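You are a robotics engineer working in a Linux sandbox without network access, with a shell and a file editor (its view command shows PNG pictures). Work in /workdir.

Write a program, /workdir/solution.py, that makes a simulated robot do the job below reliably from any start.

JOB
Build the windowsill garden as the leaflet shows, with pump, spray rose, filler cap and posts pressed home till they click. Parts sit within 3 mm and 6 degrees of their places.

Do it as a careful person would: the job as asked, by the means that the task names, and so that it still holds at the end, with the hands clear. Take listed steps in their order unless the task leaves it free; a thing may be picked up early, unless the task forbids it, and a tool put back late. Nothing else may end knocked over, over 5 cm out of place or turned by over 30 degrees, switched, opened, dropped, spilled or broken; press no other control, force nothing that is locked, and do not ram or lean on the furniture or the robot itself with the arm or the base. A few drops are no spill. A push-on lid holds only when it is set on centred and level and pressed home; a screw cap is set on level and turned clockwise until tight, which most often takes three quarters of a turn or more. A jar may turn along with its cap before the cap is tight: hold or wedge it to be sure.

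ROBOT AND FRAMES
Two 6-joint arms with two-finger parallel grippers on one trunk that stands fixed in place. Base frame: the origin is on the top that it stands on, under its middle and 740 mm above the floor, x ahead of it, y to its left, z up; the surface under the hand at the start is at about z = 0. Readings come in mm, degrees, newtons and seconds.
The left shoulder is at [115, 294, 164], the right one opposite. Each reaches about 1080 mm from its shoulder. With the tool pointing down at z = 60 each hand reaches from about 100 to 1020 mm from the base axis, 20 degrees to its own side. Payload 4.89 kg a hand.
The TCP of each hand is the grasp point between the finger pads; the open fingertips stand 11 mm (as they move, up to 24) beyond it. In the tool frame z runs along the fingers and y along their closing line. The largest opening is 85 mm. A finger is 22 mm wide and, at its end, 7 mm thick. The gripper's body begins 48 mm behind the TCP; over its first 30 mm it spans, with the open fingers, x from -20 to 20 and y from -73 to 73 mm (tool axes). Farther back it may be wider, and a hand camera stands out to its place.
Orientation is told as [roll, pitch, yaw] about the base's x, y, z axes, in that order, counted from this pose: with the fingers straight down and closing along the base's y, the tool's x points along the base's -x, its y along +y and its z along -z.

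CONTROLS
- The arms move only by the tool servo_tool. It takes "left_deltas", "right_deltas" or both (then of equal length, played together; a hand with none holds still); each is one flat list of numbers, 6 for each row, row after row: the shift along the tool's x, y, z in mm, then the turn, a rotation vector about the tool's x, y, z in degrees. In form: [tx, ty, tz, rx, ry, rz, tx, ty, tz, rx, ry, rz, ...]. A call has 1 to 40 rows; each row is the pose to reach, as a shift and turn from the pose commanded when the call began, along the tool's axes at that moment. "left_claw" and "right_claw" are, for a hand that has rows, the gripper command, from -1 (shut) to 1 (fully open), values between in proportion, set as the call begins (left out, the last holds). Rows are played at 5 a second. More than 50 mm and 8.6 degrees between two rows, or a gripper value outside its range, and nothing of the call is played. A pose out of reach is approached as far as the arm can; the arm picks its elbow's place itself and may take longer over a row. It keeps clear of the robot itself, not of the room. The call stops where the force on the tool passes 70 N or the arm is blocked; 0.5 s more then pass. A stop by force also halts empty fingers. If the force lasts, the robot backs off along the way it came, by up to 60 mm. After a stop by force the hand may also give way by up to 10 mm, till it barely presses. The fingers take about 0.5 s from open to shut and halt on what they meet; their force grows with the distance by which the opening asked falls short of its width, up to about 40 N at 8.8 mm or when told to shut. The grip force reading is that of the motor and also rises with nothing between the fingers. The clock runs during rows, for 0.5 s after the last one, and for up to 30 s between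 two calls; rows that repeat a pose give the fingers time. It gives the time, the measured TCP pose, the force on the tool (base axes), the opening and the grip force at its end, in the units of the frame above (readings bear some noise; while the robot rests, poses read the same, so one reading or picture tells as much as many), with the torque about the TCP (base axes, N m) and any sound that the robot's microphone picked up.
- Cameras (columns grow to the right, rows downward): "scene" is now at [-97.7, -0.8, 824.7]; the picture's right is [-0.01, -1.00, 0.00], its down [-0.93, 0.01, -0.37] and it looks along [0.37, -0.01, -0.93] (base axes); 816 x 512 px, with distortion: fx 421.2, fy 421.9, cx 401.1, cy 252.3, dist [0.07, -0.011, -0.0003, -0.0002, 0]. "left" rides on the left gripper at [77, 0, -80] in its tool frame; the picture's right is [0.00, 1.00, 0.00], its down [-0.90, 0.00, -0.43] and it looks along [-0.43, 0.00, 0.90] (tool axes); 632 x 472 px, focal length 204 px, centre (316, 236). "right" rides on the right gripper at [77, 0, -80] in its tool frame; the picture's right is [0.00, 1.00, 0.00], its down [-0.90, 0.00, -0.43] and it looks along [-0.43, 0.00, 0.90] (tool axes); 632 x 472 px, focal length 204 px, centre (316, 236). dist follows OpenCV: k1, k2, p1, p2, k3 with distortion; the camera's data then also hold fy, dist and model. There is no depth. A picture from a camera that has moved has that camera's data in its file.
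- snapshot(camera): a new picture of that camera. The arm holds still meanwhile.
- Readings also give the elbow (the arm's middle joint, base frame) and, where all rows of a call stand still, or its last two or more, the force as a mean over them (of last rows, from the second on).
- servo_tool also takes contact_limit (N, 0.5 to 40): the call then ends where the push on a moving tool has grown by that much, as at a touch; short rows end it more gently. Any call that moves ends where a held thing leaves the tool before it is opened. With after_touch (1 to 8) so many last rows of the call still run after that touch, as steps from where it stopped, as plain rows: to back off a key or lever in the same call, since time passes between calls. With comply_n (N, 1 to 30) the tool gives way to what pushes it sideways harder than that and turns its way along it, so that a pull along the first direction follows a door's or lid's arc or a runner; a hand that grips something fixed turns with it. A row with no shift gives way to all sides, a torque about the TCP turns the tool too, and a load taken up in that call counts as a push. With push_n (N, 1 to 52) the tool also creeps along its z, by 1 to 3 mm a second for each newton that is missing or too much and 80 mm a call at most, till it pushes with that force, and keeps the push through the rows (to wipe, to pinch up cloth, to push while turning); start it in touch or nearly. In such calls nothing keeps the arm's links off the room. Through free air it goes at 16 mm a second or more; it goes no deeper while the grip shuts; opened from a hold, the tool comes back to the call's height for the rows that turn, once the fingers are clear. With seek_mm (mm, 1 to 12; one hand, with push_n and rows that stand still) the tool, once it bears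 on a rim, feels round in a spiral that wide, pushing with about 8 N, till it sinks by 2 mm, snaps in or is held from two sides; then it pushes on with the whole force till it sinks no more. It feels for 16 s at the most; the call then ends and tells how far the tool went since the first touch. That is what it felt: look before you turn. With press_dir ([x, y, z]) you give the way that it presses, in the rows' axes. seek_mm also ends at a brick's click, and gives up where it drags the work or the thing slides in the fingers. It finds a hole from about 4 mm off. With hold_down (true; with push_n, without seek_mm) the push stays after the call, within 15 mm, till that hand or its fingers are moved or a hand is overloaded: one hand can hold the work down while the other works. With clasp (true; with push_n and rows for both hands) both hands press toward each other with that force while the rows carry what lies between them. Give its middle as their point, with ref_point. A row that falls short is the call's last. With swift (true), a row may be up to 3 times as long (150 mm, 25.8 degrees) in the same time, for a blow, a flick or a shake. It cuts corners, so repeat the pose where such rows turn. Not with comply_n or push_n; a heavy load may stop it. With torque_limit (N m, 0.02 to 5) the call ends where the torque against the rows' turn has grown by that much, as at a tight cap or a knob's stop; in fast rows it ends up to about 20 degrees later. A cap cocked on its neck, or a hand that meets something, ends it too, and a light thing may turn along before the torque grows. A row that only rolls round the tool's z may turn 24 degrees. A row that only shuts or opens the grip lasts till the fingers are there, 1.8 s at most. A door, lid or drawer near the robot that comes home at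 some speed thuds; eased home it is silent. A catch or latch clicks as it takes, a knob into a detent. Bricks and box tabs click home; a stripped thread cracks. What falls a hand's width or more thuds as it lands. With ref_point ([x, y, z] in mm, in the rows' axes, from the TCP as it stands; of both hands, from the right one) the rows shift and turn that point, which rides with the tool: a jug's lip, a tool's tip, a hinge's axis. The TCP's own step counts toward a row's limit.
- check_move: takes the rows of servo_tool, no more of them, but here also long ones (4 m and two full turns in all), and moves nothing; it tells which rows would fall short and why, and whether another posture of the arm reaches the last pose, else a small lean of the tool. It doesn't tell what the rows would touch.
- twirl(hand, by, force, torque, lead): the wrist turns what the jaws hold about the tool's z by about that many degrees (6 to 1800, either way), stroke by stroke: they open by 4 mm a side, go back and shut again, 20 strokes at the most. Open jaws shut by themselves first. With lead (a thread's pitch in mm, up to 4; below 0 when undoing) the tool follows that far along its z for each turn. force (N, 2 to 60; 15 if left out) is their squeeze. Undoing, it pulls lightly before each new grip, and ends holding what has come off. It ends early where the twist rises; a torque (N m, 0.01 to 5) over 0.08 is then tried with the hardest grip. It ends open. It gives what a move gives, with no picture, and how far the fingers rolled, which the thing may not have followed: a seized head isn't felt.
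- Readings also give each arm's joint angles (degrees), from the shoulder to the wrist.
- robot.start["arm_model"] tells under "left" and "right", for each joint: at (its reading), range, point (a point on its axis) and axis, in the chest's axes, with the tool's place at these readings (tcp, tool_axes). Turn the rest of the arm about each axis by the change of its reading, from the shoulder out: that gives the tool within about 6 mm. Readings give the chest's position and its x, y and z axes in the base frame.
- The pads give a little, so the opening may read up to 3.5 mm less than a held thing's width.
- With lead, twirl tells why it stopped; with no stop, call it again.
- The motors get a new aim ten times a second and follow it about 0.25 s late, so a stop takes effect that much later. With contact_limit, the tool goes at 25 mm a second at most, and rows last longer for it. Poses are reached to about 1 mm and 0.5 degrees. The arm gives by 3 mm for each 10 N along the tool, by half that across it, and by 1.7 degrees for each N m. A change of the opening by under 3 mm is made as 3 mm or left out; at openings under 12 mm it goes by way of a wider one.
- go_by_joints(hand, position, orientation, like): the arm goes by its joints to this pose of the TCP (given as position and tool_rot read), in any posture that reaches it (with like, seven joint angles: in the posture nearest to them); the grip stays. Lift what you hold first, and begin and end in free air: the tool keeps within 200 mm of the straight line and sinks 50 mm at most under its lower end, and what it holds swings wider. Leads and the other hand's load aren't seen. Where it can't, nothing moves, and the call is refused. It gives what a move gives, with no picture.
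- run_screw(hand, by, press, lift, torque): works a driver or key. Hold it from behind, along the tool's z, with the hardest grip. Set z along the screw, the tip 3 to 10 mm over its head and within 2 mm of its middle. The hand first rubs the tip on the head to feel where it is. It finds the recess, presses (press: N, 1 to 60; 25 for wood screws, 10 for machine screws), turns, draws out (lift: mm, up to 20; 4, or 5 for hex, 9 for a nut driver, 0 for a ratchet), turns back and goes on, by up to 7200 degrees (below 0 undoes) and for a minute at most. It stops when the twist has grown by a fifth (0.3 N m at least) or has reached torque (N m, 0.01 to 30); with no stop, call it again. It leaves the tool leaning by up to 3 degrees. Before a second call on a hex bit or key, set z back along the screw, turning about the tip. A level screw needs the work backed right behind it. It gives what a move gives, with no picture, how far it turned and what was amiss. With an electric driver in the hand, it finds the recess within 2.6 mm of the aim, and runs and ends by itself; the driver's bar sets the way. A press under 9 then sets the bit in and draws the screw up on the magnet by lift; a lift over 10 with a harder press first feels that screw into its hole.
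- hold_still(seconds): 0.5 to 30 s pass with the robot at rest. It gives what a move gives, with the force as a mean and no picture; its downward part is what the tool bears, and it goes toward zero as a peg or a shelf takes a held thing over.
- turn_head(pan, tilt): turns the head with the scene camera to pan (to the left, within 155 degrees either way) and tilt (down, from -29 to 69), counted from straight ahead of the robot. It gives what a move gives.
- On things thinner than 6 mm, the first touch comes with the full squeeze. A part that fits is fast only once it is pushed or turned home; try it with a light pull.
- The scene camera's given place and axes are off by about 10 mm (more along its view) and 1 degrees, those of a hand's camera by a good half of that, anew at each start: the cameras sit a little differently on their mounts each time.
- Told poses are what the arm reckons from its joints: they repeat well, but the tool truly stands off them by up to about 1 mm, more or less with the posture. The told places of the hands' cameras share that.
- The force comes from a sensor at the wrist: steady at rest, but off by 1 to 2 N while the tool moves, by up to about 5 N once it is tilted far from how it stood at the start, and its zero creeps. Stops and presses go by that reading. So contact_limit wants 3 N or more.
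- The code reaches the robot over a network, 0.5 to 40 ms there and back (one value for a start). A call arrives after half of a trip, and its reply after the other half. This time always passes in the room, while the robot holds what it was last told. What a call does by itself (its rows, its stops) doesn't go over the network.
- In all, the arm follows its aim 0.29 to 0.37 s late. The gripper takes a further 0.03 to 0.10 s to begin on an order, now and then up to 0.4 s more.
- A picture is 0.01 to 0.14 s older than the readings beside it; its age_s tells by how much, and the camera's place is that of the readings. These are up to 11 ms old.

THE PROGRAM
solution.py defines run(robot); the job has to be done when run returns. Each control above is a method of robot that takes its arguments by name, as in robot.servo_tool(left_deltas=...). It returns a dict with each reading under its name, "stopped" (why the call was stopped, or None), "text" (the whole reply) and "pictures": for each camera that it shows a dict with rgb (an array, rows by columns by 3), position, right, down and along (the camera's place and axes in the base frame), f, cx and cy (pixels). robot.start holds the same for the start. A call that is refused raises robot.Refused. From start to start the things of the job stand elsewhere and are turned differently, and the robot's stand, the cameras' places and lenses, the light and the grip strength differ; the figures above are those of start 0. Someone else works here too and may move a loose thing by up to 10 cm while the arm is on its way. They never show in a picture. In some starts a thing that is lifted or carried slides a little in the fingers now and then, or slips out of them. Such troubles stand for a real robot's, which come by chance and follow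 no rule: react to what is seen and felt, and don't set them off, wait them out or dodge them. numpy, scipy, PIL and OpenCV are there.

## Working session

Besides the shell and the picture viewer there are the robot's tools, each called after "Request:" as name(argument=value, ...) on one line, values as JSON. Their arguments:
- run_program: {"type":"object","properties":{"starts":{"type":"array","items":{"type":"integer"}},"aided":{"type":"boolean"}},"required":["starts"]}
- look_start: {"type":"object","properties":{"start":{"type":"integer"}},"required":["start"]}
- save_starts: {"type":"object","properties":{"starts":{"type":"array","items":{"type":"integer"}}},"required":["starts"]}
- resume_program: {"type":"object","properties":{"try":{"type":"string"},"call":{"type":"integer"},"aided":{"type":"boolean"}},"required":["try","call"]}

Start 0 reads:
time: 0.0
left_position: [579.4, 501.7, 277.2]
left_tool_rot: [0.0, 0.0, -0.1]
left_ft_force: [0.0, 0.0, 0.0]
left_ft_torque: [0.0, 0.0, 0.0]
left_finger_gap: 85.1
left_gripper_force: 0.0
left_joint angles: [-23.7, 3.0, 0.0, 97.1, 100.1, 90.0, -23.7]
left_elbow: [84.1, 423.0, 588.0]
right_position: [388.4, 4.5, 355.2]
right_tool_rot: [0.0, 0.0, 0.0]
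right_ft_force: [0.0, 0.0, 0.0]
right_ft_torque: [0.0, 0.0, 0.0]
right_finger_gap: 85.1
right_gripper_force: 0.0
right_joint angles: [37.8, 3.8, 0.0, 84.9, 88.7, 90.0, 37.8]
right_elbow: [78.0, -397.0, 588.1]
chest position: [-0.2, 0.1, 163.9]
chest axes: [[1.0, -0.0002, 0.0], [0.0002, 1.0, 0.0], [0.0, 0.0, 1.0]]
head pan, tilt: [-0.8, 68.2]
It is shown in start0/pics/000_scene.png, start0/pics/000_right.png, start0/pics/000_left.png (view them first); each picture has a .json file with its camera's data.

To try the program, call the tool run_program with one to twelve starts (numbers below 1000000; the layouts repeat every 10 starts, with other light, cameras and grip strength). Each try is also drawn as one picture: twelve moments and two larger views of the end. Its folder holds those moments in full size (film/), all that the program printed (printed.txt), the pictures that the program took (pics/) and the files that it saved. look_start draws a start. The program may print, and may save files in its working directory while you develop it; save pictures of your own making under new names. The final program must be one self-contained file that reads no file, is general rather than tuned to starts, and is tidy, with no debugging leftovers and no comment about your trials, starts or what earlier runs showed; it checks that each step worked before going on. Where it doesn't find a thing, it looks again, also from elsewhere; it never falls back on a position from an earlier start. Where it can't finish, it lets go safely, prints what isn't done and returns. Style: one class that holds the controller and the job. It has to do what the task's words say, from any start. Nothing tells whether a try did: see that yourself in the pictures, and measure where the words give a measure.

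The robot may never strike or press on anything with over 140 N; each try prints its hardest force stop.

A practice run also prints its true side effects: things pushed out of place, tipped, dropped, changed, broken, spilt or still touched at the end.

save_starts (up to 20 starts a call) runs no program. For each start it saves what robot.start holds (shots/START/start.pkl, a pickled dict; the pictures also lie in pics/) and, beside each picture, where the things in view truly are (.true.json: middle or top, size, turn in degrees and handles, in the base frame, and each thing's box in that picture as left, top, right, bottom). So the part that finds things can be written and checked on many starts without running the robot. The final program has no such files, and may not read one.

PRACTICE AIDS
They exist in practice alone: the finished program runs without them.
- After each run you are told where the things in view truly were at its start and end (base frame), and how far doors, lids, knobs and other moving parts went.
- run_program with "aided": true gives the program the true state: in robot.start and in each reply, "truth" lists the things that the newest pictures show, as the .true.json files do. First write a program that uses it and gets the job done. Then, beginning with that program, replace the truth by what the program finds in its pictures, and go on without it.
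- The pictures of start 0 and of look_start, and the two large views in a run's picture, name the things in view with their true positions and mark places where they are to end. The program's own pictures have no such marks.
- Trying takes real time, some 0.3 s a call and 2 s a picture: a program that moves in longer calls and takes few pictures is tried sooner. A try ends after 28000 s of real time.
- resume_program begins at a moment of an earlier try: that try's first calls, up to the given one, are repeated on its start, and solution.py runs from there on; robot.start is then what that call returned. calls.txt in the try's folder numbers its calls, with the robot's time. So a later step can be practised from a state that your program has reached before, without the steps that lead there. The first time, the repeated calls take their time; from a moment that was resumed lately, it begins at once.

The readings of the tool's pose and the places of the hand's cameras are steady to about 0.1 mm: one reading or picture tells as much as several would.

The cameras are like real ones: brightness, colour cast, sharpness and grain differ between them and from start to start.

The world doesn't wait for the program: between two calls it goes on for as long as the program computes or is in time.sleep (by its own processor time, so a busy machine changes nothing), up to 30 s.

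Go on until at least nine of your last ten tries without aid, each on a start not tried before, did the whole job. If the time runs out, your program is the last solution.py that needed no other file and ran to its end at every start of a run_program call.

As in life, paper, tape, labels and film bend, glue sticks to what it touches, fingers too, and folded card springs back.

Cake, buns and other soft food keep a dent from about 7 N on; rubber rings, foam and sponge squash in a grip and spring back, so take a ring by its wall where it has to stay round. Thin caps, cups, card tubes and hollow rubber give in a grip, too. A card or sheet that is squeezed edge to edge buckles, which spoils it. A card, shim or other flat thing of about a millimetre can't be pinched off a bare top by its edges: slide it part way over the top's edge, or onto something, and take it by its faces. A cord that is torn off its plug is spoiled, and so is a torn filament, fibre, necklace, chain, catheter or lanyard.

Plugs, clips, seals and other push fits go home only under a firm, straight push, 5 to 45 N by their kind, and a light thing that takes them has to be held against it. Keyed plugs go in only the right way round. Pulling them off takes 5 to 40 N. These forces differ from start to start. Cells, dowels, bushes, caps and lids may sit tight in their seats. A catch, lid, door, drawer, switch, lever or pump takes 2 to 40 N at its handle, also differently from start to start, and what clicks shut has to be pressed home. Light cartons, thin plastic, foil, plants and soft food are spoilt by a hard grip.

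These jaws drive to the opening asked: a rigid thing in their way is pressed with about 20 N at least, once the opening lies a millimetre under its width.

```bash
cd /workdir; ls -laR . | head -50; cat start0/pics/*.json; nproc; free -g; python3 -c "import cv2, scipy, numpy; print(cv2.__version__, scipy.__version__, numpy.__version__)"; python3 --version
```

```text
.:
total 16
drwxr-xr-x  4 agent agent 4096 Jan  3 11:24 .
drwxr-xr-x 22 root  root  4096 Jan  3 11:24 ..
drwxr-xr-x  2 agent agent 4096 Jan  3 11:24 pics
drwxr-xr-x  3 agent agent 4096 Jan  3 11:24 start0

./pics:
total 8
drwxr-xr-x 2 agent agent 4096 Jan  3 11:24 .
drwxr-xr-x 4 agent agent 4096 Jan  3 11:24 ..

./start0:
total 12
drwxr-xr-x 3 agent agent 4096 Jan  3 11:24 .
drwxr-xr-x 4 agent agent 4096 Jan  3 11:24 ..
drwxr-xr-x 2 agent agent 4096 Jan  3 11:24 pics

./start0/pics:
total 1516
drwxr-xr-x 2 agent agent   4096 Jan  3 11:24 .
drwxr-xr-x 3 agent agent   4096 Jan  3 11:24 ..
-rw-r--r-- 1 agent agent    194 Jan  1  1970 000_left.json
-rw-r--r-- 1 agent agent 405824 Jan  1  1970 000_left.png
-rw-r--r-- 1 agent agent    189 Jan  1  1970 000_right.json
-rw-r--r-- 1 agent agent 486333 Jan  1  1970 000_right.png
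-rw-r--r-- 1 agent agent    270 Jan  1  1970 000_scene.json
-rw-r--r-- 1 agent agent 631439 Jan  1  1970 000_scene.png
{"position": [502.4, 501.4, 357.4], "right": [0.0025, 1.0, -0.0003], "down": [0.9032, -0.0022, 0.4291], "along": [0.4291, -0.0013, -0.9032], "f": 204.3, "cx": 316.0, "cy": 236.0, "age_s": 0.104}{"position": [311.3, 5.1, 435.6], "right": [0.0016, 1.0, 0.0002], "down": [0.903, -0.0016, 0.4297], "along": [0.4297, -0.0006, -0.903], "f": 204.3, "cx": 316.0, "cy": 236.0, "age_s": 0.087}{"position": [-97.7, -0.8, 824.7], "right": [-0.0136, -0.9999, 0.0], "down": [-0.9284, 0.0126, -0.3714], "along": [0.3714, -0.005, -0.9285], "f": 421.2, "cx": 401.1, "cy": 252.3, "fy": 421.9, "dist": [0.07, -0.011, -0.0003, -0.0002, 0], "model": "radial", "age_s": 0.09}2
               total        used        free      shared  buff/cache   available
Mem:               3           0           3           0           0           3
Swap:              0           0           0
4.12.0 1.16.1 2.3.5
Python 3.13.15
```

View /workdir/start0/pics/000_scene.png

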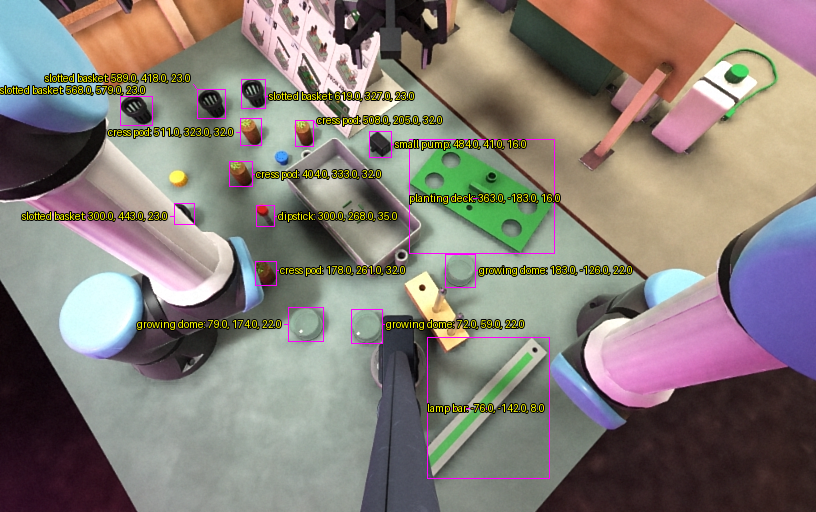

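View /workdir/start0/pics/000_right.png

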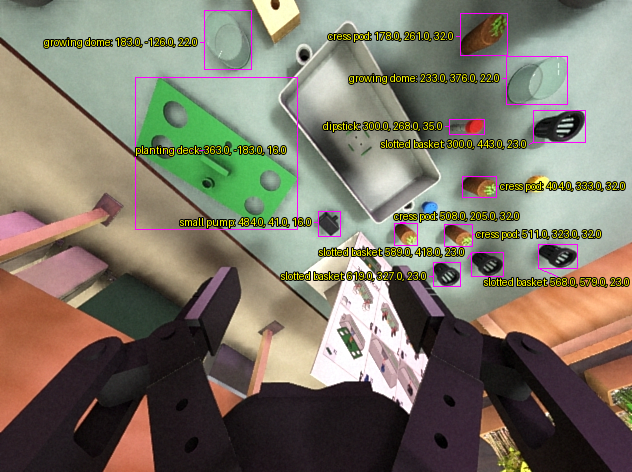

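View /workdir/start0/pics/000_left.png

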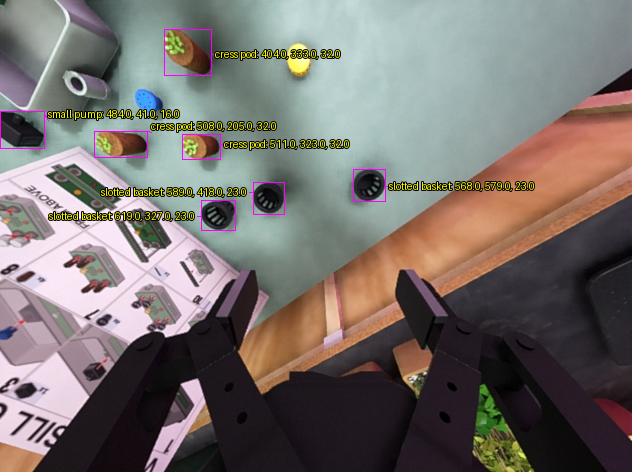

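Request:
save_starts(starts=[0,1,2,3,4,5,6,7,8,9,10,11,12,13,14,15,16,17,18,19])

```text
shots/0: start.pkl, pics/000_scene.true.json, pics/000_right.true.json, pics/000_left.true.json
shots/1: start.pkl, pics/000_scene.true.json, pics/000_right.true.json, pics/000_left.true.json
shots/2: start.pkl, pics/000_scene.true.json, pics/000_right.true.json, pics/000_left.true.json
shots/3: start.pkl, pics/000_scene.true.json, pics/000_right.true.json, pics/000_left.true.json
shots/4: start.pkl, pics/000_scene.true.json, pics/000_right.true.json, pics/000_left.true.json
shots/5: start.pkl, pics/000_scene.true.json, pics/000_right.true.json, pics/000_left.true.json
shots/6: start.pkl, pics/000_scene.true.json, pics/000_right.true.json, pics/000_left.true.json
shots/7: start.pkl, pics/000_scene.true.json, pics/000_right.true.json, pics/000_left.true.json
shots/8: start.pkl, pics/000_scene.true.json, pics/000_right.true.json, pics/000_left.true.json
shots/9: start.pkl, pics/000_scene.true.json, pics/000_right.true.json, pics/000_left.true.json
shots/10: start.pkl, pics/000_scene.true.json, pics/000_right.true.json, pics/000_left.true.json
shots/11: start.pkl, pics/000_scene.true.json, pics/000_right.true.json, pics/000_left.true.json
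shots/12: start.pkl, pics/000_scene.true.json, pics/000_right.true.json, pics/000_left.true.json
shots/13: start.pkl, pics/000_scene.true.json, pics/000_right.true.json, pics/000_left.true.json
shots/14: start.pkl, pics/000_scene.true.json, pics/000_right.true.json, pics/000_left.true.json
shots/15: start.pkl, pics/000_scene.true.json, pics/000_right.true.json, pics/000_left.true.json
shots/16: start.pkl, pics/000_scene.true.json, pics/000_right.true.json, pics/000_left.true.json
shots/17: start.pkl, pics/000_scene.true.json, pics/000_right.true.json, pics/000_left.true.json
shots/18: start.pkl, pics/000_scene.true.json, pics/000_right.true.json, pics/000_left.true.json
shots/19: start.pkl, pics/000_scene.true.json, pics/000_right.true.json, pics/000_left.true.json
```

Request:
look_start(start=1)

```text
time: 0.0
left_position: [558.5, 55.4, 354.2]
left_tool_rot: [0.0, 0.0, 0.0]
left_ft_force: [0.0, 0.0, 0.0]
left_ft_torque: [0.0, 0.0, 0.0]
left_finger_gap: 85.2
left_gripper_force: 0.0
left_joint angles: [23.6, 15.2, 0.0, 71.6, 86.8, 90.0, 23.6]
left_elbow: [158.9, 369.2, 574.1]
right_position: [437.0, -429.9, 284.6]
right_tool_rot: [-0.1, 0.0, -0.1]
right_ft_force: [0.0, 0.0, 0.0]
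right_ft_torque: [0.0, 0.0, 0.0]
right_finger_gap: 85.2
right_gripper_force: 0.0
right_joint angles: [-22.2, -18.8, 0.0, 114.6, 95.9, 90.1, -22.2]
right_elbow: [-65.0, -362.1, 565.9]
chest position: [0.1, 0.1, 164.0]
chest axes: [[1.0, -0.0005, 0.0], [0.0005, 1.0, 0.0], [0.0, 0.0, 1.0]]
head pan, tilt: [-20.6, 59.9]
pictures: runs/002_start1/pics/000_scene.png, runs/002_start1/pics/000_right.png, runs/002_start1/pics/000_left.png
```

```bash
cd /workdir; ls shots/0 shots/0/pics; cat shots/0/pics/000_scene.true.json; echo; python3 -c "
import pickle
s=pickle.load(open('shots/0/start.pkl','rb'))
for k,v in s.items():
    if k=='pictures':
        for c,p in v.items(): print(c,{a:(b if a!='rgb' else b.shape) for a,b in p.items()})
    else: print(k,':',v)
"
```

```text
shots/0:
pics
start.pkl

shots/0/pics:
000_left.json
000_left.png
000_left.true.json
000_right.json
000_right.png
000_right.true.json
000_scene.json
000_scene.png
000_scene.true.json
{"time_s": 0.0, "things": [{"name": "planting deck", "centre": [363.0, -183.0, 16.0], "size": [280.0, 140.0, 32.0], "yaw": -127.0, "tilt": 0, "foot_top_z": [0.0, 32.0], "box": [409, 139, 554, 253]}, {"name": "slotted basket", "centre": [300.0, 443.0, 23.0], "size": [49.0, 49.0, 46.0], "yaw": -37.0, "tilt": 0, "foot_top_z": [0.0, 46.0], "box": [174, 203, 194, 224]}, {"name": "cress pod", "centre": [511.0, 323.0, 32.0], "size": [33.0, 33.0, 64.0], "yaw": 44.0, "tilt": 0, "foot_top_z": [0.0, 64.0], "box": [240, 118, 261, 145]}, {"name": "growing dome", "centre": [233.0, 376.0, 22.0], "size": [56.0, 56.0, 43.0], "yaw": 19.0, "tilt": 0, "foot_top_z": [0.0, 43.0]}, {"name": "slotted basket", "centre": [568.0, 579.0, 23.0], "size": [49.0, 49.0, 46.0], "yaw": 11.0, "tilt": 0, "foot_top_z": [0.0, 46.0], "box": [120, 96, 152, 125]}, {"name":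 "cress pod", "centre": [404.0, 333.0, 32.0], "size": [33.0, 33.0, 64.0], "yaw": -10.0, "tilt": 0, "foot_top_z": [0.0, 64.0], "box": [229, 161, 252, 186]}, {"name": "growing dome", "centre": [79.0, 174.0, 22.0], "size": [56.0, 56.0, 43.0], "yaw": 120.0, "tilt": 0, "foot_top_z": [0.0, 43.0], "box": [288, 307, 323, 341]}, {"name": "slotted basket", "centre": [589.0, 418.0, 23.0], "size": [49.0, 49.0, 46.0], "yaw": 68.0, "tilt": 0, "foot_top_z": [0.0, 46.0], "box": [197, 89, 225, 118]}, {"name": "cress pod", "centre": [178.0, 261.0, 32.0], "size": [33.0, 33.0, 64.0], "yaw": 117.0, "tilt": 0, "foot_top_z": [0.0, 64.0], "box": [255, 261, 276, 285]}, {"name": "growing dome", "centre": [72.0, 59.0, 22.0], "size": [56.0, 56.0, 43.0], "yaw": -138.0, "tilt": 0, "foot_top_z": [0.0, 43.0], "box": [351, 309, 382, 343]}, {"name": "slotted basket", "centre": [619.0, 327.0, 23.0], "size": [49.0, 49.0, 46.0], "yaw": -3.0, "tilt": 0, "foot_top_z": [0.0, 46.0], "box": [241, 79, 265, 108]}, {"name": "cress pod", "centre": [508.0, 205.0, 32.0], "size": [33.0, 33.0, 64.0], "yaw": -52.0, "tilt": 0, "foot_top_z": [0.0, 64.0], "box": [295, 120, 313, 146]}, {"name": "growing dome", "centre": [183.0, -126.0, 22.0], "size": [56.0, 56.0, 43.0], "yaw": 21.0, "tilt": 0, "foot_top_z": [0.0, 43.0], "box": [445, 254, 475, 287]}, {"name": "dipstick", "centre": [300.0, 268.0, 35.0], "size": [21.0, 21.0, 69.0], "yaw": 13.0, "tilt": 0, "foot_top_z": [0.0, 69.0], "box": [256, 205, 274, 226]}, {"name": "lamp bar", "centre": [-76.0, -142.0, 8.0], "size": [332.0, 38.0, 16.0], "yaw": -48.0, "tilt": 0, "foot_top_z": [0.0, 16.0], "box": [427, 337, 549, 478]}, {"name": "small pump", "centre": [484.0, 41.0, 16.0], "size": [44.0, 32.0, 40.0], "yaw": -137.0, "tilt": 90, "foot_top_z": [0.0, 32.0], "box": [369, 131, 391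, 157]}]}
stopped : None
text : time: 0.0
left_position: [579.4, 501.7, 277.2]
left_tool_rot: [0.0, 0.0, -0.1]
left_ft_force: [0.0, 0.0, 0.0]
left_ft_torque: [0.0, 0.0, 0.0]
left_finger_gap: 85.1
left_gripper_force: 0.0
left_joint angles: [-23.7, 3.0, 0.0, 97.1, 100.1, 90.0, -23.7]
left_elbow: [84.1, 423.0, 588.0]
right_position: [388.4, 4.5, 355.2]
right_tool_rot: [0.0, 0.0, 0.0]
right_ft_force: [0.0, 0.0, 0.0]
right_ft_torque: [0.0, 0.0, 0.0]
right_finger_gap: 85.1
right_gripper_force: 0.0
right_joint angles: [37.8, 3.8, 0.0, 84.9, 88.7, 90.0, 37.8]
right_elbow: [78.0, -397.0, 588.1]
chest position: [-0.2, 0.1, 163.9]
chest axes: [[1.0, -0.0002, 0.0], [0.0002, 1.0, 0.0], [0.0, 0.0, 1.0]]
head pan, tilt: [-0.8, 68.2]
time : 0.0
left_position : [579.4, 501.7, 277.2]
left_tool_rot : [0.0, 0.0, -0.1]
left_ft_force : [0.0, 0.0, 0.0]
left_ft_torque : [0.0, 0.0, 0.0]
left_finger_gap : 85.1
left_gripper_force : 0.0
left_joint angles : [-23.7, 3.0, 0.0, 97.1, 100.1, 90.0, -23.7]
left_elbow : [84.1, 423.0, 588.0]
right_position : [388.4, 4.5, 355.2]
right_tool_rot : [0.0, 0.0, 0.0]
right_ft_force : [0.0, 0.0, 0.0]
right_ft_torque : [0.0, 0.0, 0.0]
right_finger_gap : 85.1
right_gripper_force : 0.0
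right_joint angles : [37.8, 3.8, 0.0, 84.9, 88.7, 90.0, 37.8]
right_elbow : [78.0, -397.0, 588.1]
chest position : [-0.2, 0.1, 163.9]
chest axes : [[1.0, -0.0002, 0.0], [0.0002, 1.0, 0.0], [0.0, 0.0, 1.0]]
head pan, tilt : [-0.8, 68.2]
scene {'position': array([-9.770e+01, -8.000e-01,  8.247e+02]), 'right': array([-0.0136, -0.9999,  0.    ]), 'down': array([-0.9284,  0.0126, -0.3714]), 'along': array([ 0.3714, -0.005 , -0.9285]), 'f': 421.2, 'cx': 401.1, 'cy': 252.3, 'fy': 421.9, 'dist': array([ 0.07  , -0.011 , -0.0003, -0.0002,  0.    ]), 'model': 'radial', 'age_s': 0.09, 'rgb': (512, 816, 3)}
right {'position': array([311.3,   5.1, 435.6]), 'right': array([1.6e-03, 1.0e+00, 2.0e-04]), 'down': array([ 0.903 , -0.0016,  0.4297]), 'along': array([ 4.297e-01, -6.000e-04, -9.030e-01]), 'f': 204.3, 'cx': 316.0, 'cy': 236.0, 'age_s': 0.087, 'rgb': (472, 632, 3)}
left {'position': array([502.4, 501.4, 357.4]), 'right': array([ 2.5e-03,  1.0e+00, -3.0e-04]), 'down': array([ 0.9032, -0.0022,  0.4291]), 'along': array([ 0.4291, -0.0013, -0.9032]), 'f': 204.3, 'cx': 316.0, 'cy': 236.0, 'age_s': 0.104, 'rgb': (472, 632, 3)}
arm_model : {'left': {'at': [-23.71, 3.04, 0.0, 97.1, 100.12, 90.01, -23.75], 'range': [[-170.0, 170.0], [-95.0, 112.0], [0.0, 0.0], [2.0, 164.0], [-66.0, 273.0], [-170.0, 170.0], [-175.0, 175.0]], 'point': [[60.0, 420.0, 0.0], [115.5, 293.6, 0.0], [115.5, 293.6, 0.0], [83.5, 422.7, 424.4], [436.8, 577.8, 355.4], [487.8, 461.5, 355.4], [579.4, 501.7, 255.4]], 'axis': [[0.0, 0.0, -1.0], [-0.402, 0.9156, 0.0], [0.0, 0.0, 0.0], [-0.402, 0.9156, 0.0], [0.402, -0.9156, 0.0], [0.9156, 0.402, -0.0003], [0.0003, 0.0001, 1.0]], 'slides': [False, False, False, False, False, False, False], 'tcp': [579.3, 501.7, 113.3], 'tool_axes': [[-1.0, 0.0007, 0.0003], [0.0007, 1.0, -0.0001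], [-0.0003, -0.0001, -1.0]]}, 'right': {'at': [37.83, 3.76, 0.0, 84.93, 88.71, 90.0, 37.83], 'range': [[-170.0, 170.0], [-95.0, 112.0], [0.0, 0.0], [2.0, 164.0], [-66.0, 273.0], [-170.0, 170.0], [-175.0, 175.0]], 'point': [[60.0, -420.0, 0.0], [-24.6, -311.0, 0.0], [-24.6, -311.0, 0.0], [77.7, -397.4, 424.1], [387.2, -157.0, 433.1], [309.3, -56.7, 433.1], [388.4, 4.6, 333.2]], 'axis': [[0.0, 0.0, 1.0], [-0.6133, 0.7898, 0.0], [0.0, 0.0, 0.0], [-0.6133, 0.7898, 0.0], [0.6133, -0.7898, 0.0], [-0.7898, -0.6133, -0.0004], [0.0003, 0.0003, -1.0]], 'slides': [False, False, False, False, False, False, False], 'tcp': [388.4, 4.7, 191.1], 'tool_axes': [[-1.0, 0.0, -0.0003], [0.0, 1.0, 0.0003], [0.0003, 0.0003, -1.0]]}}
```

View /workdir/runs/002_start1/pics/000_scene.png

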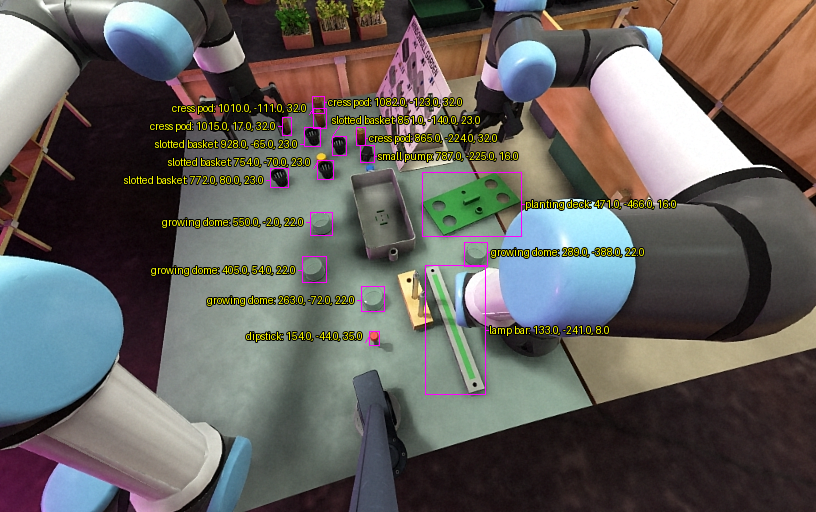

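```bash
cd /workdir; mkdir -p dev; cat > dev/mont.py <<'E'
import sys,cv2,numpy as np
out=sys.argv[1]; cols=int(sys.argv[2]); sc=float(sys.argv[3]); fs=sys.argv[4:]
ims=[cv2.imread(f) for f in fs]
h=max(i.shape[0] for i in ims); w=max(i.shape[1] for i in ims)
rows=(len(ims)+cols-1)//cols
M=np.zeros((rows*h,cols*w,3),np.uint8)
for k,i in enumerate(ims):
    i=i.copy(); cv2.putText(i,fs[k][-28:],(4,14),0,0.5,(0,255,255),1)
    M[k//cols*h:k//cols*h+i.shape[0],k%cols*w:k%cols*w+i.shape[1]]=i
cv2.imwrite(out,cv2.resize(M,None,fx=sc,fy=sc,interpolation=cv2.INTER_AREA if sc<1 else cv2.INTER_CUBIC))
E
python3 dev/mont.py dev/m1.png 2 1 shots/{2,3,4,5}/pics/000_scene.png; python3 dev/mont.py dev/m2.png 2 1 shots/{6,7,8,9}/pics/000_scene.png
python3 - <<'E'
import json,pickle
for s in range(20):
    st=pickle.load(open(f'shots/{s}/start.pkl','rb'))
    T={}
    for c in ('scene','left','right'):
        for t in json.load(open(f'shots/{s}/pics/000_{c}.true.json'))['things']:
            T[(t['name'],tuple(t['centre']))]=t
    print(s,'L',st['left_position'],'R',st['right_position'],st['head pan, tilt'],st['chest position'])
    if s<11:
      names=sorted(set(k[0] for k in T))
      for n in names: print('   ',n,[(k[1],T[k]['yaw'],T[k]['tilt']) for k in T if k[0]==n], [T[k]['size'] for k in T if k[0]==n][0])
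E
```

```text
0 L [579.4, 501.7, 277.2] R [388.4, 4.5, 355.2] [-0.8, 68.2] [-0.2, 0.1, 163.9]
    cress pod [((511.0, 323.0, 32.0), 44.0, 0), ((404.0, 333.0, 32.0), -10.0, 0), ((178.0, 261.0, 32.0), 117.0, 0), ((508.0, 205.0, 32.0), -52.0, 0)] [33.0, 33.0, 64.0]
    dipstick [((300.0, 268.0, 35.0), 13.0, 0)] [21.0, 21.0, 69.0]
    growing dome [((233.0, 376.0, 22.0), 19.0, 0), ((79.0, 174.0, 22.0), 120.0, 0), ((72.0, 59.0, 22.0), -138.0, 0), ((183.0, -126.0, 22.0), 21.0, 0)] [56.0, 56.0, 43.0]
    lamp bar [((-76.0, -142.0, 8.0), -48.0, 0)] [332.0, 38.0, 16.0]
    planting deck [((363.0, -183.0, 16.0), -127.0, 0)] [280.0, 140.0, 32.0]
    slotted basket [((300.0, 443.0, 23.0), -37.0, 0), ((568.0, 579.0, 23.0), 11.0, 0), ((589.0, 418.0, 23.0), 68.0, 0), ((619.0, 327.0, 23.0), -3.0, 0)] [49.0, 49.0, 46.0]
    small pump [((484.0, 41.0, 16.0), -137.0, 90)] [44.0, 32.0, 40.0]
1 L [558.5, 55.4, 354.2] R [437.0, -429.9, 284.6] [-20.6, 59.9] [0.1, 0.1, 164.0]
    cress pod [((1015.0, 17.0, 32.0), -67.0, 0), ((1082.0, -123.0, 32.0), 118.0, 0), ((865.0, -224.0, 32.0), -68.0, 0), ((1010.0, -111.0, 32.0), 18.0, 0)] [33.0, 33.0, 64.0]
    dipstick [((154.0, -44.0, 35.0), -80.0, 0)] [21.0, 21.0, 69.0]
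    growing dome [((405.0, 54.0, 22.0), 66.0, 0), ((550.0, -2.0, 22.0), -162.0, 0), ((289.0, -388.0, 22.0), -118.0, 0), ((263.0, -72.0, 22.0), -9.0, 0)] [56.0, 56.0, 43.0]
    lamp bar [((133.0, -241.0, 8.0), -5.0, 0)] [332.0, 38.0, 16.0]
    planting deck [((471.0, -466.0, 16.0), 96.0, 0)] [280.0, 140.0, 32.0]
    slotted basket [((772.0, 80.0, 23.0), -33.0, 0), ((851.0, -140.0, 23.0), 179.0, 0), ((754.0, -70.0, 23.0), -52.0, 0), ((928.0, -65.0, 23.0), 126.0, 0)] [49.0, 49.0, 46.0]
    small pump [((787.0, -225.0, 16.0), -38.0, 90)] [44.0, 32.0, 40.0]
2 L [533.7, 541.2, 258.5] R [560.8, 13.5, 304.4] [6.4, 70.1] [-0.1, -0.1, 163.9]
    cress pod [((470.0, 204.0, 32.0), -8.0, 0), ((530.0, 255.0, 32.0), -16.0, 0), ((557.0, 179.0, 32.0), -124.0, 0), ((562.0, 331.0, 32.0), 41.0, 0)] [33.0, 33.0, 64.0]
    dipstick [((141.0, 125.0, 35.0), 142.0, 0)] [21.0, 21.0, 69.0]
    growing dome [((108.0, 206.0, 22.0), 66.0, 0), ((-121.0, -148.0, 22.0), 133.0, 0), ((225.0, 161.0, 22.0), -66.0, 0), ((193.0, -201.0, 22.0), 150.0, 0)] [56.0, 56.0, 43.0]
    lamp bar [((-7.0, -181.0, 8.0), -51.0, 0)] [332.0, 38.0, 16.0]
    planting deck [((435.0, -94.0, 16.0), -139.0, 0)] [280.0, 140.0, 32.0]
    slotted basket [((265.0, 351.0, 23.0), 19.0, 0), ((195.0, 271.0, 23.0), -10.0, 0), ((365.0, 282.0, 23.0), -35.0, 0), ((469.0, 366.0, 23.0), 145.0, 0)] [49.0, 49.0, 46.0]
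    spray rose [((519.0, 544.0, 13.0), 177.0, 0)] [28.0, 28.0, 25.0]
3 L [639.3, 102.6, 278.3] R [529.5, -333.4, 260.8] [-4.4, 56.8] [0.0, -0.1, 164.0]
    cress pod [((842.0, -139.0, 32.0), -28.0, 0), ((911.0, -131.0, 32.0), 60.0, 0), ((1002.0, -132.0, 32.0), 124.0, 0), ((760.0, -28.0, 32.0), -153.0, 0)] [33.0, 33.0, 64.0]
    dipstick [((403.0, -254.0, 35.0), 91.0, 0)] [21.0, 21.0, 69.0]
    growing dome [((341.0, 90.0, 22.0), -111.0, 0), ((416.0, 6.0, 22.0), -100.0, 0), ((348.0, -333.0, 22.0), -149.0, 0), ((7.0, -117.0, 22.0), 18.0, 0)] [56.0, 56.0, 43.0]
    lamp bar [((119.0, -171.0, 8.0), -96.0, 0)] [332.0, 38.0, 16.0]
    planting deck [((540.0, -395.0, 16.0), 87.0, 0)] [280.0, 140.0, 32.0]
    slotted basket [((774.0, 102.0, 23.0), 49.0, 0), ((1011.0, -18.0, 23.0), 178.0, 0), ((756.0, -182.0, 23.0), -164.0, 0), ((903.0, 162.0, 23.0), 108.0, 0)] [49.0, 49.0, 46.0]
    small pump [((524.0, 79.0, 16.0), 45.0, 90)] [44.0, 32.0, 40.0]
4 L [444.1, 532.1, 333.6] R [561.2, -7.6, 322.9] [5.9, 67.3] [-0.0, -0.0, 163.9]
    cress pod [((424.0, 397.0, 32.0), 178.0, 0), ((559.0, 432.0, 32.0), 21.0, 0), ((234.0, 328.0, 32.0), 95.0, 0), ((345.0, 465.0, 32.0), -3.0, 0)] [33.0, 33.0, 64.0]
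    dipstick [((16.0, 94.0, 35.0), -147.0, 0)] [21.0, 21.0, 69.0]
    growing dome [((211.0, -190.0, 22.0), -147.0, 0), ((-46.0, -319.0, 22.0), 163.0, 0), ((160.0, 210.0, 22.0), 126.0, 0), ((105.0, 111.0, 22.0), -61.0, 0)] [56.0, 56.0, 43.0]
    lamp bar [((93.0, -299.0, 8.0), 140.0, 0)] [332.0, 38.0, 16.0]
    planting deck [((406.0, -96.0, 16.0), -121.0, 0)] [280.0, 140.0, 32.0]
    slotted basket [((271.0, 243.0, 23.0), 84.0, 0), ((445.0, 606.0, 23.0), -77.0, 0), ((379.0, 341.0, 23.0), 37.0, 0), ((660.0, 501.0, 23.0), -52.0, 0)] [49.0, 49.0, 46.0]
    small pump [((626.0, 356.0, 16.0), 96.0, 90)] [44.0, 32.0, 40.0]Traceback (most recent call last):
  File "<stdin>", line 8, in <module>
KeyError: 'head pan, tilt'
```

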